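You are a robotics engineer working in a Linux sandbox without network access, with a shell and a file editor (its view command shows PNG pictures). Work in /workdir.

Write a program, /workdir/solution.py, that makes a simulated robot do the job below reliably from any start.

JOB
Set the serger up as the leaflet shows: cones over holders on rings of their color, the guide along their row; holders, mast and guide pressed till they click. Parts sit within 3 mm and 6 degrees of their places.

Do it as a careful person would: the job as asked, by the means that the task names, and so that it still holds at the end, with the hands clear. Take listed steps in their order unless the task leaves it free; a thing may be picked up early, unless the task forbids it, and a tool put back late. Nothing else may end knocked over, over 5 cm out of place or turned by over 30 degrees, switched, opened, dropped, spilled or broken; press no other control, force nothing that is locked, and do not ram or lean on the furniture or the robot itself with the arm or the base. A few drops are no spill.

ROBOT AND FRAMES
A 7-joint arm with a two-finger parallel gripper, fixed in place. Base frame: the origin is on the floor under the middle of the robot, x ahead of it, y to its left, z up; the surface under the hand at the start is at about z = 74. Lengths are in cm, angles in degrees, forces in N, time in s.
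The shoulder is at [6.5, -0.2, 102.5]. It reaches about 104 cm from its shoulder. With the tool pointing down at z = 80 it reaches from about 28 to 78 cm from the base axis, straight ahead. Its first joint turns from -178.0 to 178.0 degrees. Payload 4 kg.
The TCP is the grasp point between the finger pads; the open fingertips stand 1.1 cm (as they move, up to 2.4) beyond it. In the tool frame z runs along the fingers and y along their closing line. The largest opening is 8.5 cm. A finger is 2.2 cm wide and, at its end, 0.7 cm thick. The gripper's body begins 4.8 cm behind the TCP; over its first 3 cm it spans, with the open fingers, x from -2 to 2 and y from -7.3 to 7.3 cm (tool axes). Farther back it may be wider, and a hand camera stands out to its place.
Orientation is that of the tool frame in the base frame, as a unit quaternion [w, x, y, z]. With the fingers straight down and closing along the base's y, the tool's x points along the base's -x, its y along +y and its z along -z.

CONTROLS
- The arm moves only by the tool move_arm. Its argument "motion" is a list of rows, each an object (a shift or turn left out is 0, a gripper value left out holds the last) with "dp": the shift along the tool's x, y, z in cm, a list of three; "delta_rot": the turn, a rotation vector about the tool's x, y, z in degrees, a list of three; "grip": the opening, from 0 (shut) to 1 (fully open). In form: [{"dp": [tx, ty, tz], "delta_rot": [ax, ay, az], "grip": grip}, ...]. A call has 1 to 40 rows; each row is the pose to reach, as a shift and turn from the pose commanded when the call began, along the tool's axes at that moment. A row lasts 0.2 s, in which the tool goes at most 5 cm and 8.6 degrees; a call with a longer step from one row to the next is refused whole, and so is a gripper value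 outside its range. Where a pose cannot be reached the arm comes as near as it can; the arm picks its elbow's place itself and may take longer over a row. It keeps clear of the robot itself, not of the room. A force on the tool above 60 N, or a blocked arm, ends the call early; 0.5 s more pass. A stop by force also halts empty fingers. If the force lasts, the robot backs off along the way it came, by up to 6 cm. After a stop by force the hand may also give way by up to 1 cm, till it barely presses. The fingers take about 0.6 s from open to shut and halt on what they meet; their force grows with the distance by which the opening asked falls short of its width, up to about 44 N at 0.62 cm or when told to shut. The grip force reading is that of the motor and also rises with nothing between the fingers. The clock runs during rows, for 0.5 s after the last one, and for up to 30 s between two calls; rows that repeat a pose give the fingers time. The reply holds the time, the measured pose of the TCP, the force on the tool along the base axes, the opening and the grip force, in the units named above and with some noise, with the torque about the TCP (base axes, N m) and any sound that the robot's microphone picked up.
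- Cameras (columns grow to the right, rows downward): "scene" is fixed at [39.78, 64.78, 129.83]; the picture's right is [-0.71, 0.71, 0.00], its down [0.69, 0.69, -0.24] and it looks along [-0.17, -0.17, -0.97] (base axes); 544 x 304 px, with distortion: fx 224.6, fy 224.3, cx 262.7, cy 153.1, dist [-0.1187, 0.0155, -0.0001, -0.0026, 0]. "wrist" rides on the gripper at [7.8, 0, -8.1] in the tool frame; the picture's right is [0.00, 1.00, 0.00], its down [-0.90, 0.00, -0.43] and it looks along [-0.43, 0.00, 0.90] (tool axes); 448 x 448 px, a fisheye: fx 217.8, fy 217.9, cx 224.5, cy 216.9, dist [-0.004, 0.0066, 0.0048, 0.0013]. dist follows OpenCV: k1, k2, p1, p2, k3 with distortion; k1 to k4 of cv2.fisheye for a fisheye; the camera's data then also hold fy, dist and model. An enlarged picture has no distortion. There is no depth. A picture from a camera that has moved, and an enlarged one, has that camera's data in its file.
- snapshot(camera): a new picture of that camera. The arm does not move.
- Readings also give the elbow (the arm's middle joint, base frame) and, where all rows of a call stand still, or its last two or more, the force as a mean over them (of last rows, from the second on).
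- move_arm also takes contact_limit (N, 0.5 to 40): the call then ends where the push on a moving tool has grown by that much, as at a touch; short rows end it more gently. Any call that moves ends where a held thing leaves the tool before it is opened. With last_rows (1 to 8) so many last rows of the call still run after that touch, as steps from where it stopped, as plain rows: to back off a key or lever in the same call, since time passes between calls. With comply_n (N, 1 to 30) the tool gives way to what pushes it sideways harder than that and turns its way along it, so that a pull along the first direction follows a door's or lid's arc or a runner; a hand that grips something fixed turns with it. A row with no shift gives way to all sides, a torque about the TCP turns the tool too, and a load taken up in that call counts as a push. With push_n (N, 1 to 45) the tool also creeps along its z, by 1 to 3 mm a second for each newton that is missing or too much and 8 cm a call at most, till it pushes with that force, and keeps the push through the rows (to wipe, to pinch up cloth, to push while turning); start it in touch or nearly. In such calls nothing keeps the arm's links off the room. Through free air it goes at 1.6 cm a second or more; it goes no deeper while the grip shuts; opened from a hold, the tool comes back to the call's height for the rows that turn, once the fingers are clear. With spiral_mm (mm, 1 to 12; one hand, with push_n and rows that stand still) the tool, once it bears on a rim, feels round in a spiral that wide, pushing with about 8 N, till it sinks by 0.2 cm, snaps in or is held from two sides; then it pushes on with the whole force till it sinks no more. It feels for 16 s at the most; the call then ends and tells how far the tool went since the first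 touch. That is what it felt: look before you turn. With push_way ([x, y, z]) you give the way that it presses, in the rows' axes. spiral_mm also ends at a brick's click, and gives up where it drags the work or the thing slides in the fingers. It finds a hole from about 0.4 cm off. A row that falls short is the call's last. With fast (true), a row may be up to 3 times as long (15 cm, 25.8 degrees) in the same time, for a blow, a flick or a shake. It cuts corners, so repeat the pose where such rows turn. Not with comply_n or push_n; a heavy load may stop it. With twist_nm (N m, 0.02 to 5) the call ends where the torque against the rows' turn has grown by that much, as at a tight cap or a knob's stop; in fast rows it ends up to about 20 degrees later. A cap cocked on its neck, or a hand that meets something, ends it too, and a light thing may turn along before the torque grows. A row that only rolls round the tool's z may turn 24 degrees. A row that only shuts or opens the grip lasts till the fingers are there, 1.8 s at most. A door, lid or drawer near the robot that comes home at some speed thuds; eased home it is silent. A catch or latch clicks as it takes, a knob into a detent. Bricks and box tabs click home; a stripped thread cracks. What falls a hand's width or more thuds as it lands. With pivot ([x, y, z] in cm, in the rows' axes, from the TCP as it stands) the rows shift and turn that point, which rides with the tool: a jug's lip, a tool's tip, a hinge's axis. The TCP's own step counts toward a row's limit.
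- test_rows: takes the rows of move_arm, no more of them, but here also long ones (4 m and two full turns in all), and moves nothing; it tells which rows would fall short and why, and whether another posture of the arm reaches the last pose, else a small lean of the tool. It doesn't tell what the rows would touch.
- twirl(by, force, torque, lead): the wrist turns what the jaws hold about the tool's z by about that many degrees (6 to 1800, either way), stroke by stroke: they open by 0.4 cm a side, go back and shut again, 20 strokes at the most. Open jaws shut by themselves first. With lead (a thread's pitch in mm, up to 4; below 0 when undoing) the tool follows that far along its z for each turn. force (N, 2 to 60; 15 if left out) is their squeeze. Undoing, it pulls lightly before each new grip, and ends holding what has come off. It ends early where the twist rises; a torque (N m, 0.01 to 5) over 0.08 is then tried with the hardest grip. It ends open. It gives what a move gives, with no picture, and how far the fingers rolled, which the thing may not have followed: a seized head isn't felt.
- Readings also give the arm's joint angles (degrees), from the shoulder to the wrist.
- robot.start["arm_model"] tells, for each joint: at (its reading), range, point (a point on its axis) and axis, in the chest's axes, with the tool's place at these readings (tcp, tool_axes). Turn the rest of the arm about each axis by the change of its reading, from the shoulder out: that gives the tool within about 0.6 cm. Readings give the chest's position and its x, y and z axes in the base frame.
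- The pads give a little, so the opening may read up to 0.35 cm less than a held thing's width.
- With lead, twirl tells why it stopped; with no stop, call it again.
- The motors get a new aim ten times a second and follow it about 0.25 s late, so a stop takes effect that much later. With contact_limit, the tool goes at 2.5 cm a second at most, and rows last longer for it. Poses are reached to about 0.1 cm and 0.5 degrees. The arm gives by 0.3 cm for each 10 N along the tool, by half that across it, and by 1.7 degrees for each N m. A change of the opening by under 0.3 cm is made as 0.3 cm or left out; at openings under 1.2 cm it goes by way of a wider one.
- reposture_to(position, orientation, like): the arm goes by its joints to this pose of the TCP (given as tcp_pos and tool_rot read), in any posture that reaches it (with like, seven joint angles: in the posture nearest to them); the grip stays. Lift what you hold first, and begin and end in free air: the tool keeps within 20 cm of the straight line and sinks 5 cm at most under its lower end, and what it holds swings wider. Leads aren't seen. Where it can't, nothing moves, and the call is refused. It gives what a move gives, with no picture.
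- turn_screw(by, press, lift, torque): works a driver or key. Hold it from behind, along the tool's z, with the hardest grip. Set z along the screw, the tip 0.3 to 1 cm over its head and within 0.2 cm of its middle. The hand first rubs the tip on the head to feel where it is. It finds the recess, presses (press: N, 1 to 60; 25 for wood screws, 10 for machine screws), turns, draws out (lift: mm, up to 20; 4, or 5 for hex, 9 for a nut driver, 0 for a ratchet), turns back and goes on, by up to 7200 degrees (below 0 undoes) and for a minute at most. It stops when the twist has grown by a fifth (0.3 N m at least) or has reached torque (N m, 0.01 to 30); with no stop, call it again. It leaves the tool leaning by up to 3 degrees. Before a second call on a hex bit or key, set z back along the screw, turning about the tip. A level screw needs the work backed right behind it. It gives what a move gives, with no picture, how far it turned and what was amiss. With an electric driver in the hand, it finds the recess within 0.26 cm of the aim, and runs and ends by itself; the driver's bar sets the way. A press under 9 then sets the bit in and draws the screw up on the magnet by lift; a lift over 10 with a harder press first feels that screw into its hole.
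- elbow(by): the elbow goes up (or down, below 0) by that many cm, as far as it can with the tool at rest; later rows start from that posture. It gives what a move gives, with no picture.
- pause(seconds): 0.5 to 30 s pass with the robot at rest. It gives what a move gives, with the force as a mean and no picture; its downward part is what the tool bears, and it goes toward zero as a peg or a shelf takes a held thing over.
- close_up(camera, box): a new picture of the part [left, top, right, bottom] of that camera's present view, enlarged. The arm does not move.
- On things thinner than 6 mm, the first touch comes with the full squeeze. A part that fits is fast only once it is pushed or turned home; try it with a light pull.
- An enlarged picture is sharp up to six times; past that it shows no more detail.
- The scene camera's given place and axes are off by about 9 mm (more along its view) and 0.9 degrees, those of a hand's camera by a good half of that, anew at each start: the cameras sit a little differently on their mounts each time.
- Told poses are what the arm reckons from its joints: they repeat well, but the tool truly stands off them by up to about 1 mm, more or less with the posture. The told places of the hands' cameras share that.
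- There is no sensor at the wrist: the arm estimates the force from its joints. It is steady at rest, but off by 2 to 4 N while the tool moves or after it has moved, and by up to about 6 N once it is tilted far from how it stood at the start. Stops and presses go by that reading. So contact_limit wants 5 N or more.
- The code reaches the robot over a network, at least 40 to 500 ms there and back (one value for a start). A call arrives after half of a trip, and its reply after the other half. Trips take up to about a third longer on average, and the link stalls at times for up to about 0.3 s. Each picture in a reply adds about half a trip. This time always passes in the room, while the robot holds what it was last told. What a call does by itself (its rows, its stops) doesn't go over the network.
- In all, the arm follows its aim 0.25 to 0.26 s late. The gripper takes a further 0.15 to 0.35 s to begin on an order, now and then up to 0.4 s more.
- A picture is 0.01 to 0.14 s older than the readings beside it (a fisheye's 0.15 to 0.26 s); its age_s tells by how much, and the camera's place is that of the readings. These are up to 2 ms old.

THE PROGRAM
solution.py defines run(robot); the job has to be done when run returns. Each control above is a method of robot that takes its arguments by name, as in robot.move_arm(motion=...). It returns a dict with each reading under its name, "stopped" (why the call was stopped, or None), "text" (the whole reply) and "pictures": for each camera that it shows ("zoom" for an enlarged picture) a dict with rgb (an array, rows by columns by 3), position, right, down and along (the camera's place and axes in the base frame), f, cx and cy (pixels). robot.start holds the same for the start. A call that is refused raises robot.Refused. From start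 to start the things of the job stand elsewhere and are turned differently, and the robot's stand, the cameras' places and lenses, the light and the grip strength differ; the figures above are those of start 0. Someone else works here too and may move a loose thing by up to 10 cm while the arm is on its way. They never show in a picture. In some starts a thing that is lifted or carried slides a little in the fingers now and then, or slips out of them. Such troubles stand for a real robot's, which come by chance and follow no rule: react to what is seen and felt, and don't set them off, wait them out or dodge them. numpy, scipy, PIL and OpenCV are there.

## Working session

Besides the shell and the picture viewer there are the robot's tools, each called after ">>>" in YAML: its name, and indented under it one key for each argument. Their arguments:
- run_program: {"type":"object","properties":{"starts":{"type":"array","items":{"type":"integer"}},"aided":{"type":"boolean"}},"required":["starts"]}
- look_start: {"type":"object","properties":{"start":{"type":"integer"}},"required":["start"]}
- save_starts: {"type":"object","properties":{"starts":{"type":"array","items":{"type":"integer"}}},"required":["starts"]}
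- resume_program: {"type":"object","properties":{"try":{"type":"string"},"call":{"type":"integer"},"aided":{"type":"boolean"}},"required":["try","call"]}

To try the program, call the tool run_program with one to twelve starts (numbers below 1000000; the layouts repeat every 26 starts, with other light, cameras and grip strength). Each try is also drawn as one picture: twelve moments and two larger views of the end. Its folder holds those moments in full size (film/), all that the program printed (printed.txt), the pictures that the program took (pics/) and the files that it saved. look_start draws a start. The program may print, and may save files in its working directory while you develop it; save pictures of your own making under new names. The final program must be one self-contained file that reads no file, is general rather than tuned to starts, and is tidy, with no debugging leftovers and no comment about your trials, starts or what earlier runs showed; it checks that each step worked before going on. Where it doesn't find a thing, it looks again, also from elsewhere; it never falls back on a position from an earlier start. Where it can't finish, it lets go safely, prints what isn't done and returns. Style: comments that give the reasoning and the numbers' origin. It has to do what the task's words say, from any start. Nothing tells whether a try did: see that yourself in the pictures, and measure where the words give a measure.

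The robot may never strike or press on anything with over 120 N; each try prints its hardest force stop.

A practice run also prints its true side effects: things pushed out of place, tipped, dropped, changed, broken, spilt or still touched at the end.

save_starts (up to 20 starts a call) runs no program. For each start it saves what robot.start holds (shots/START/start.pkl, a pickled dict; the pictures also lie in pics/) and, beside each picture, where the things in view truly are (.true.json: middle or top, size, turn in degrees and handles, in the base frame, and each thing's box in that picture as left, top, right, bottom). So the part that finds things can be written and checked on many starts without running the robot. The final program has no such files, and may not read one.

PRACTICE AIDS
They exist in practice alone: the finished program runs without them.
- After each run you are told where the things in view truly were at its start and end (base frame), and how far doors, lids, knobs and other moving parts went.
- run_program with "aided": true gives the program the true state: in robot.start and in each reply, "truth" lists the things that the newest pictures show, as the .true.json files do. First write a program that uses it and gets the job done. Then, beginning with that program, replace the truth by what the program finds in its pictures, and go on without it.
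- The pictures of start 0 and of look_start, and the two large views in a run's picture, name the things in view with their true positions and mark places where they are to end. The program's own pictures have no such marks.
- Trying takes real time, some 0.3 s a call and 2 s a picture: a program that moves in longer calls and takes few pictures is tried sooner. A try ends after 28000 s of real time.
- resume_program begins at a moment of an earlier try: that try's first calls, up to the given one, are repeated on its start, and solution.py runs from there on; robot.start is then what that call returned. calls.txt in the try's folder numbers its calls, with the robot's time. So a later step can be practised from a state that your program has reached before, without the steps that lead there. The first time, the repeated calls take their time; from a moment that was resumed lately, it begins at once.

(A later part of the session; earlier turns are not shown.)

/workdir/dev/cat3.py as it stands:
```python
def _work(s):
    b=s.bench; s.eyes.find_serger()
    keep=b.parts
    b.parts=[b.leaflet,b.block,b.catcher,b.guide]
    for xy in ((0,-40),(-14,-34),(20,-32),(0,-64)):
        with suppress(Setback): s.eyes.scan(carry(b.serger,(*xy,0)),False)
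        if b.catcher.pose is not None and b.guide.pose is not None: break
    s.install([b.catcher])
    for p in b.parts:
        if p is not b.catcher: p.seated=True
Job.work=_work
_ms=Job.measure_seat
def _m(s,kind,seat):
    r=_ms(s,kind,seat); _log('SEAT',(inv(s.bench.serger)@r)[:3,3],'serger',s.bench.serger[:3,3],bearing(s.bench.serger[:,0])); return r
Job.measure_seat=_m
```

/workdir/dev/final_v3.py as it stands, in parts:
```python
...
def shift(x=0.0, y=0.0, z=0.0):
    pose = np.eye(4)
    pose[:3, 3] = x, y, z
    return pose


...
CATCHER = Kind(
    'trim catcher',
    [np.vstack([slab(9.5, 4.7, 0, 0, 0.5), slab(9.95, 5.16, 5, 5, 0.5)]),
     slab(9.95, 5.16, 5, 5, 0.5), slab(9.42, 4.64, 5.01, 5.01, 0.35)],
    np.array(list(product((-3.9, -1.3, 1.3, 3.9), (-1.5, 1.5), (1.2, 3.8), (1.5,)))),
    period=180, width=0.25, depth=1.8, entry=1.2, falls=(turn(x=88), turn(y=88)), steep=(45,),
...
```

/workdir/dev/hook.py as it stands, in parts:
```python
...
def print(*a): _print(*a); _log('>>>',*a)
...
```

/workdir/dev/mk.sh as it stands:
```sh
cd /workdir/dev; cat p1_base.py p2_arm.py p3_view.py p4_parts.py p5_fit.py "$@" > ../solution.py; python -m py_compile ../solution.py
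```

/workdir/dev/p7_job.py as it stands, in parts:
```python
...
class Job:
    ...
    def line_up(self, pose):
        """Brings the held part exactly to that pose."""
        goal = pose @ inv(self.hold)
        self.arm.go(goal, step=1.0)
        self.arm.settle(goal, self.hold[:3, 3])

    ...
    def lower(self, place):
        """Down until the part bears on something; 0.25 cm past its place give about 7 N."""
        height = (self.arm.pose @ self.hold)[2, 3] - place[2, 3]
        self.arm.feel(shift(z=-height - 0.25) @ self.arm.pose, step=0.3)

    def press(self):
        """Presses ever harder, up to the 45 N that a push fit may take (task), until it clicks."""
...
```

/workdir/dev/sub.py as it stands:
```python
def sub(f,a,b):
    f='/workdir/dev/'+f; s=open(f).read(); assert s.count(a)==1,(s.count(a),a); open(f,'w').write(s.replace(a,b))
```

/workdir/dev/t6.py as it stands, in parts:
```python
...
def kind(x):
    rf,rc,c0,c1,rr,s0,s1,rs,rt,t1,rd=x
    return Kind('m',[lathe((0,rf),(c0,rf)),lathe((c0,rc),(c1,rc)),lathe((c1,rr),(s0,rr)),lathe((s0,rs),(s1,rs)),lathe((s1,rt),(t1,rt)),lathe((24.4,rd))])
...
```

>>> run_program:
  starts: [130,131,132,133,134,135,136,137,138,139,140,141]

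```text
start 130: the program ran to its end; ended at 718 s after 401 calls; force stops 0; side effects: none; picture: runs/058_start130/film.png
truly, at the start (base frame, cm): serger cone middle [9.2, 78.3, 79.6], turned 28.0 degrees; serger cone middle [10.4, 64.3, 79.6], turned -37.0 degrees; serger cone middle [11.0, 46.4, 79.6], turned 48.0 degrees; serger cone middle [17.5, 55.6, 79.6], turned 43.0 degrees; trim catcher middle [65.6, 27.8, 76.5], turned 20.0 degrees; cone holder middle [-1.7, 66.0, 76.0], turned 37.0 degrees; cone holder middle [21.8, 45.1, 76.0], turned -30.0 degrees; cone holder middle [52.5, 58.2, 76.0], turned -32.0 degrees; cone holder middle [30.1, 53.3, 76.0], turned -51.0 degrees; thread mast middle [24.8, 69.8, 87.0], turned -48.0 degrees; thread guide middle [69.1, 8.8, 75.2], turned 33.0 degrees
truly, at the end (base frame, cm): serger cone middle [27.5, 36.0, 82.8], turned -32.0 degrees; serger cone middle [32.9, 41.4, 82.8], turned -66.0 degrees; serger cone middle [38.3, 46.8, 82.8], turned 48.0 degrees; serger cone middle [43.7, 52.1, 82.8], turned 58.0 degrees; trim catcher middle [48.7, 19.6, 77.5], turned 45.0 degrees; thread mast middle [38.9, 40.7, 89.8], turned -151.0 degrees; thread guide middle [38.9, 40.7, 101.5], turned 45.0 degrees; mast block middle [24.8, 69.8, 75.7], turned -48.0 degrees
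The serger is set up.

start 131: the program ran to its end; ended at 634 s after 405 calls; force stops 0; side effects: none; picture: runs/058_start131/film.png
truly, at the start (base frame, cm): serger cone middle [40.2, 24.3, 79.6], turned -55.0 degrees; serger cone middle [67.7, 36.5, 79.6], turned 62.0 degrees; serger cone middle [42.0, 43.1, 79.6], turned 38.0 degrees; serger cone middle [54.4, 36.4, 79.6], turned -39.0 degrees; trim catcher middle [53.2, -51.1, 76.5], turned 37.0 degrees; cone holder middle [46.1, 9.8, 76.0], turned 124.0 degrees; cone holder middle [51.5, 20.1, 76.0], turned -15.0 degrees; cone holder middle [61.0, 11.2, 76.0], turned 38.0 degrees; cone holder middle [71.3, 9.5, 76.0], turned -147.0 degrees; thread mast middle [63.1, 24.5, 87.0], turned -95.0 degrees; thread guide middle [50.3, -34.9, 75.2], turned 0.0 degrees
truly, at the end (base frame, cm): serger cone middle [44.9, 1.0, 82.8], turned -114.0 degrees; serger cone middle [52.5, 1.1, 82.8], turned 32.0 degrees; serger cone middle [60.1, 1.0, 82.8], turned 38.0 degrees; serger cone middle [67.7, 1.1, 82.8], turned -24.0 degrees; trim catcher middle [48.2, -25.5, 77.5], turned -180.0 degrees; thread mast middle [56.3, -3.7, 89.8], turned -30.0 degrees; thread guide middle [56.3, -3.7, 101.5], turned -1.0 degrees; mast block middle [63.1, 24.5, 75.7], turned -95.0 degrees
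yellow cone: it slipped out of the fingers
The serger is set up.

start 132: the program ran to its end; ended at 841 s after 441 calls; force stops 0; side effects: none; picture: runs/058_start132/film.png
truly, at the start (base frame, cm): serger cone middle [91.6, 5.5, 79.6], turned 178.0 degrees; serger cone middle [70.9, 14.0, 79.6], turned 119.0 degrees; serger cone middle [57.8, 1.4, 79.6], turned -35.0 degrees; serger cone middle [79.7, 8.7, 79.6], turned -149.0 degrees; trim catcher middle [39.1, -53.5, 76.5], turned -152.0 degrees; cone holder middle [53.3, -7.8, 76.0], turned 77.0 degrees; cone holder middle [58.0, 13.4, 76.0], turned 146.0 degrees; cone holder middle [62.4, -13.6, 76.0], turned 91.0 degrees; cone holder middle [78.2, -8.7, 76.0], turned 119.0 degrees; thread mast middle [73.8, -0.2, 87.0], turned -136.0 degrees; thread guide middle [45.0, -45.3, 75.2], turned 142.0 degrees; mast block middle [73.8, -0.2, 75.7], turned -136.0 degrees
truly, at the end (base frame, cm): serger cone middle [46.6, -9.7, 82.8], turned 102.0 degrees; serger cone middle [52.0, -15.2, 82.8], turned 104.0 degrees; serger cone middle [57.4, -20.8, 82.8], turned -36.0 degrees; serger cone middle [62.7, -26.1, 82.8], turned -166.0 degrees; trim catcher middle [30.1, -31.1, 77.5], turned 135.0 degrees; thread mast middle [51.3, -21.2, 89.8], turned -90.0 degrees; thread guide middle [51.3, -21.2, 101.5], turned 134.0 degrees; mast block middle [73.8, -0.2, 75.7], turned -136.0 degrees
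blue cone: it slipped out of the fingers
yellow cone: it slipped out of the fingers
The serger is set up.

start 133: the program ran to its end; ended at 637 s after 403 calls; force stops 0; side effects: none; picture: runs/058_start133/film.png
truly, at the start (base frame, cm): serger cone middle [11.8, 41.6, 79.6], turned -103.0 degrees; serger cone middle [6.1, 78.9, 79.6], turned 1.0 degrees; serger cone middle [26.4, 62.2, 79.6], turned 120.0 degrees; serger cone middle [0.1, 69.7, 79.6], turned 33.0 degrees; trim catcher middle [70.3, 19.2, 76.5], turned -90.0 degrees; cone holder middle [6.1, 56.0, 76.0], turned -24.0 degrees; cone holder middle [0.5, 50.2, 76.0], turned 27.0 degrees; cone holder middle [-10.8, 68.6, 76.0], turned 121.0 degrees; cone holder middle [17.4, 52.1, 76.0], turned -33.0 degrees; thread mast middle [15.0, 69.5, 87.0], turned -35.0 degrees; thread guide middle [54.1, 21.2, 75.2], turned -137.0 degrees
truly, at the end (base frame, cm): serger cone middle [20.3, 35.9, 82.8], turned -104.0 degrees; serger cone middle [25.7, 41.4, 82.8], turned -45.0 degrees; serger cone middle [31.1, 46.6, 82.8], turned 120.0 degrees; serger cone middle [36.5, 52.1, 82.8], turned -30.0 degrees; trim catcher middle [41.7, 19.8, 77.5], turned 45.0 degrees; thread mast middle [31.8, 40.7, 89.8], turned 28.0 degrees; thread guide middle [31.8, 40.7, 101.5], turned -134.0 degrees; mast block middle [15.3, 69.4, 75.7], turned -35.0 degrees
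The serger is set up.

start 134: the program ran to its end; ended at 718 s after 433 calls; force stops 0; side effects: none; picture: runs/058_start134/film.png
truly, at the start (base frame, cm): serger cone middle [48.6, 46.4, 79.6], turned 168.0 degrees; serger cone middle [36.1, 51.3, 79.6], turned 159.0 degrees; serger cone middle [35.7, 40.9, 79.6], turned 62.0 degrees; serger cone middle [64.5, 52.9, 79.6], turned 177.0 degrees; trim catcher middle [46.4, -22.1, 76.5], turned 130.0 degrees; cone holder middle [51.5, 25.5, 76.0], turned 139.0 degrees; cone holder middle [38.4, 24.3, 76.0], turned -15.0 degrees; cone holder middle [53.6, 37.1, 76.0], turned -96.0 degrees; cone holder middle [66.6, 30.0, 76.0], turned -108.0 degrees; thread mast middle [64.1, 41.7, 87.0], turned -96.0 degrees; thread guide middle [62.5, -22.2, 75.2], turned 112.0 degrees; mast block middle [64.1, 41.7, 75.7], turned -96.0 degrees
truly, at the end (base frame, cm): serger cone middle [39.9, 15.9, 82.8], turned 152.0 degrees; serger cone middle [47.6, 16.1, 82.8], turned 171.0 degrees; serger cone middle [55.2, 16.0, 82.8], turned 46.0 degrees; serger cone middle [62.7, 15.8, 82.8], turned 103.0 degrees; trim catcher middle [43.3, -10.7, 77.5], turned 0.0 degrees; thread mast middle [51.3, 11.3, 89.8], turned -30.0 degrees; thread guide middle [51.3, 11.3, 101.5], turned -180.0 degrees; mast block middle [64.1, 41.7, 75.7], turned -96.0 degrees
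holder: things are no longer where they were
red cone: it slipped out of the fingers
The serger is set up.

start 135: the program ran to its end; ended at 774 s after 467 calls; force stops 0; side effects: none; picture: runs/058_start135/film.png
truly, at the start (base frame, cm): serger cone middle [43.6, 45.7, 79.6], turned -133.0 degrees; serger cone middle [52.9, 34.1, 79.6], turned -110.0 degrees; serger cone middle [32.6, 43.9, 79.6], turned 130.0 degrees; serger cone middle [63.6, 58.3, 79.6], turned 103.0 degrees; trim catcher middle [47.6, -24.3, 76.5], turned -144.0 degrees; cone holder middle [43.3, 35.8, 76.0], turned 160.0 degrees; cone holder middle [30.1, 16.4, 76.0], turned -26.0 degrees; cone holder middle [52.2, 60.8, 76.0], turned 129.0 degrees; cone holder middle [67.8, 39.9, 76.0], turned 42.0 degrees; thread mast middle [58.2, 46.4, 87.0], turned -81.0 degrees; thread guide middle [53.7, -13.6, 75.2], turned 2.0 degrees
truly, at the end (base frame, cm): serger cone middle [39.9, 21.0, 82.8], turned -148.0 degrees; serger cone middle [47.6, 21.0, 82.8], turned -142.0 degrees; serger cone middle [55.1, 21.0, 82.8], turned 116.0 degrees; serger cone middle [62.7, 21.1, 82.8], turned 58.0 degrees; trim catcher middle [43.3, -5.7, 77.5], turned 180.0 degrees; thread mast middle [51.3, 16.3, 89.8], turned -31.0 degrees; thread guide middle [51.3, 16.3, 101.5], turned -180.0 degrees; mast block middle [58.2, 46.3, 75.7], turned -81.0 degrees
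holder: it slipped out of the fingers
red cone: it slipped out of the fingers
The serger is set up.

start 136: the program ran to its end; ended at 1620 s after 582 calls; force stops 0; side effects: none; picture: runs/058_start136/film.png
truly, at the start (base frame, cm): serger cone middle [42.4, 58.8, 79.6], turned 34.0 degrees; serger cone middle [42.4, 26.6, 79.6], turned 116.0 degrees; serger cone middle [66.6, 45.1, 79.6], turned 15.0 degrees; serger cone middle [42.8, 48.5, 79.6], turned 131.0 degrees; trim catcher middle [40.0, -32.1, 76.5], turned 33.0 degrees; cone holder middle [54.7, 23.2, 76.0], turned -121.0 degrees; cone holder middle [32.8, 40.2, 76.0], turned -151.0 degrees; cone holder middle [66.8, 26.0, 76.0], turned -98.0 degrees; cone holder middle [63.7, 36.3, 76.0], turned 170.0 degrees; thread mast middle [51.4, 37.0, 87.0], turned -90.0 degrees; thread guide middle [65.2, -20.2, 75.2], turned 1.0 degrees
truly, at the end (base frame, cm): serger cone middle [40.0, 16.0, 82.8], turned 3.0 degrees; serger cone middle [47.6, 16.0, 82.8], turned 101.0 degrees; serger cone middle [55.2, 16.0, 82.8], turned -30.0 degrees; serger cone middle [62.8, 16.1, 82.8], turned 116.0 degrees; trim catcher middle [40.0, -32.1, 76.5], turned 33.0 degrees; thread mast middle [51.3, 11.3, 89.8], turned -38.0 degrees; thread guide middle [51.3, 11.3, 101.5], turned 179.0 degrees; mast block middle [51.5, 37.0, 75.7], turned -90.0 degrees
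holder: things are no longer where they were
guide: it slipped out of the fingers
guide: it slipped out of the fingers
guide: it slipped out of the fingers
Stopped: the guide is nowhere to be seen.
Not in place: trim catcher, guide

start 137: the program ran to its end; ended at 669 s after 393 calls; force stops 0; side effects: none; picture: runs/058_start137/film.png
truly, at the start (base frame, cm): serger cone middle [58.0, 53.4, 79.6], turned -15.0 degrees; serger cone middle [34.2, 44.9, 79.6], turned -23.0 degrees; serger cone middle [48.1, 43.3, 79.6], turned 94.0 degrees; serger cone middle [40.9, 35.0, 79.6], turned 2.0 degrees; trim catcher middle [38.8, -32.2, 76.5], turned -129.0 degrees; cone holder middle [33.9, 23.7, 76.0], turned 129.0 degrees; cone holder middle [47.4, 26.6, 76.0], turned 9.0 degrees; cone holder middle [51.0, 18.1, 76.0], turned 3.0 degrees; cone holder middle [60.3, 19.4, 76.0], turned 37.0 degrees; thread mast middle [57.9, 32.2, 87.0], turned -67.0 degrees; thread guide middle [49.6, -21.5, 75.2], turned 12.0 degrees
truly, at the end (base frame, cm): serger cone middle [39.9, 11.0, 82.8], turned -15.0 degrees; serger cone middle [47.6, 11.0, 82.8], turned -38.0 degrees; serger cone middle [55.2, 11.0, 82.8], turned 93.0 degrees; serger cone middle [62.8, 10.9, 82.8], turned 2.0 degrees; trim catcher middle [43.3, -15.7, 77.5], turned 179.0 degrees; thread mast middle [51.3, 6.3, 89.8], turned -15.0 degrees; thread guide middle [51.3, 6.3, 101.5], turned 0.0 degrees; mast block middle [57.9, 32.2, 75.7], turned -67.0 degrees
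The serger is set up.

start 138: the program ran to its end; ended at 685 s after 395 calls; force stops 0; side effects: none; picture: runs/058_start138/film.png
truly, at the start (base frame, cm): serger cone middle [62.7, -1.6, 79.6], turned -129.0 degrees; serger cone middle [86.6, -6.1, 79.6], turned -140.0 degrees; serger cone middle [65.2, -18.7, 79.6], turned -168.0 degrees; serger cone middle [77.6, 3.4, 79.6], turned -34.0 degrees; trim catcher middle [25.0, -59.2, 76.5], turned 39.0 degrees; cone holder middle [71.0, 12.2, 76.0], turned 2.0 degrees; cone holder middle [55.2, -10.5, 76.0], turned -140.0 degrees; cone holder middle [70.2, -27.1, 76.0], turned -67.0 degrees; cone holder middle [72.1, -6.8, 76.0], turned -41.0 degrees; thread mast middle [82.7, -15.1, 87.0], turned -133.0 degrees; thread guide middle [31.0, -50.2, 75.2], turned 142.0 degrees
truly, at the end (base frame, cm): serger cone middle [46.7, -16.9, 82.8], turned -144.0 degrees; serger cone middle [52.0, -22.4, 82.8], turned -171.0 degrees; serger cone middle [57.4, -27.7, 82.8], turned -153.0 degrees; serger cone middle [62.8, -33.1, 82.8], turned -109.0 degrees; trim catcher middle [30.1, -38.3, 77.5], turned -45.0 degrees; thread mast middle [51.3, -28.3, 89.8], turned 120.0 degrees; thread guide middle [51.3, -28.3, 101.5], turned -45.0 degrees; mast block middle [82.7, -15.1, 75.7], turned -133.0 degrees
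The serger is set up.

start 139: the program ran to its end; ended at 747 s after 402 calls; force stops 0; side effects: none; picture: runs/058_start139/film.png
truly, at the start (base frame, cm): serger cone middle [61.6, 58.9, 79.6], turned 109.0 degrees; serger cone middle [52.4, 33.9, 79.6], turned -90.0 degrees; serger cone middle [48.3, 45.7, 79.6], turned -61.0 degrees; serger cone middle [45.9, 56.0, 79.6], turned 109.0 degrees; trim catcher middle [56.3, -34.5, 76.5], turned -66.0 degrees; cone holder middle [37.5, 27.0, 76.0], turned 48.0 degrees; cone holder middle [71.0, 26.0, 76.0], turned -106.0 degrees; cone holder middle [46.9, 23.0, 76.0], turned -2.0 degrees; cone holder middle [60.7, 29.1, 76.0], turned 95.0 degrees; thread mast middle [59.9, 44.3, 87.0], turned -53.0 degrees; thread guide middle [60.8, -17.6, 75.2], turned 3.0 degrees; mast block middle [59.9, 44.3, 75.7], turned -53.0 degrees
truly, at the end (base frame, cm): serger cone middle [39.9, 15.9, 82.8], turned 69.0 degrees; serger cone middle [47.6, 16.0, 82.8], turned -74.0 degrees; serger cone middle [55.1, 16.0, 82.8], turned -63.0 degrees; serger cone middle [62.7, 16.1, 82.8], turned 93.0 degrees; trim catcher middle [43.1, -10.7, 77.5], turned 179.0 degrees; thread mast middle [51.3, 11.3, 89.8], turned 1.0 degrees; thread guide middle [51.3, 11.3, 101.5], turned -179.0 degrees; mast block middle [59.9, 44.3, 75.7], turned -53.0 degrees
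The serger is set up.

start 140: the program ran to its end; ended at 1348 s after 570 calls; force stops 0; side effects: none; picture: runs/058_start140/film.png
truly, at the start (base frame, cm): serger cone middle [28.7, 56.9, 79.6], turned -38.0 degrees; serger cone middle [15.4, 52.4, 79.6], turned -72.0 degrees; serger cone middle [22.4, 43.9, 79.6], turned 8.0 degrees; serger cone middle [22.9, 63.3, 79.6], turned -42.0 degrees; trim catcher middle [70.7, -2.9, 76.5], turned -33.0 degrees; cone holder middle [46.3, 59.9, 76.0], turned -4.0 degrees; cone holder middle [39.1, 44.3, 76.0], turned -126.0 degrees; cone holder middle [4.7, 60.2, 76.0], turned 170.0 degrees; cone holder middle [19.0, 78.5, 76.0], turned 81.0 degrees; thread mast middle [31.5, 71.0, 87.0], turned -44.0 degrees; thread guide middle [68.3, 16.6, 75.2], turned -119.0 degrees
truly, at the end (base frame, cm): serger cone middle [38.2, 32.4, 82.8], turned -68.0 degrees; serger cone middle [43.6, 37.8, 82.8], turned -101.0 degrees; serger cone middle [48.9, 43.3, 82.8], turned 53.0 degrees; serger cone middle [54.3, 48.6, 82.8], turned -42.0 degrees; trim catcher middle [59.5, 16.0, 77.5], turned 45.0 degrees; thread mast middle [49.5, 37.2, 89.8], turned 12.0 degrees; thread guide middle [49.5, 37.2, 101.5], turned -135.0 degrees; mast block middle [31.5, 70.9, 75.7], turned -44.0 degrees
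holder: it slipped out of the fingers
holder: things are no longer where they were
holder: it slipped out of the fingers
holder: it slipped out of the fingers
green cone: it slipped out of the fingers
The serger is set up.

start 141: the program ran to its end; ended at 672 s after 394 calls; force stops 0; side effects: none; picture: runs/058_start141/film.png
truly, at the start (base frame, cm): serger cone middle [19.5, 53.9, 79.6], turned -146.0 degrees; serger cone middle [8.1, 48.8, 79.6], turned -140.0 degrees; serger cone middle [47.0, 54.6, 79.6], turned -128.0 degrees; serger cone middle [12.6, 59.0, 79.6], turned -134.0 degrees; trim catcher middle [56.8, 4.8, 76.5], turned 39.0 degrees; cone holder middle [-3.4, 58.0, 76.0], turned 90.0 degrees; cone holder middle [20.9, 26.8, 76.0], turned -19.0 degrees; cone holder middle [29.6, 47.5, 76.0], turned -128.0 degrees; cone holder middle [36.9, 61.0, 76.0], turned 78.0 degrees; thread mast middle [23.2, 71.4, 87.0], turned -75.0 degrees; thread guide middle [67.3, 24.1, 75.2], turned 119.0 degrees; mast block middle [23.2, 71.4, 75.7], turned -75.0 degrees
truly, at the end (base frame, cm): serger cone middle [24.0, 32.4, 82.8], turned -161.0 degrees; serger cone middle [29.4, 37.8, 82.8], turned -170.0 degrees; serger cone middle [34.7, 43.2, 82.8], turned -98.0 degrees; serger cone middle [40.1, 48.7, 82.8], turned -134.0 degrees; trim catcher middle [45.3, 16.0, 77.5], turned 45.0 degrees; thread mast middle [35.4, 37.2, 89.8], turned 1.0 degrees; thread guide middle [35.4, 37.2, 101.5], turned -134.0 degrees; mast block middle [23.2, 71.4, 75.7], turned -75.0 degrees
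The serger is set up.
```

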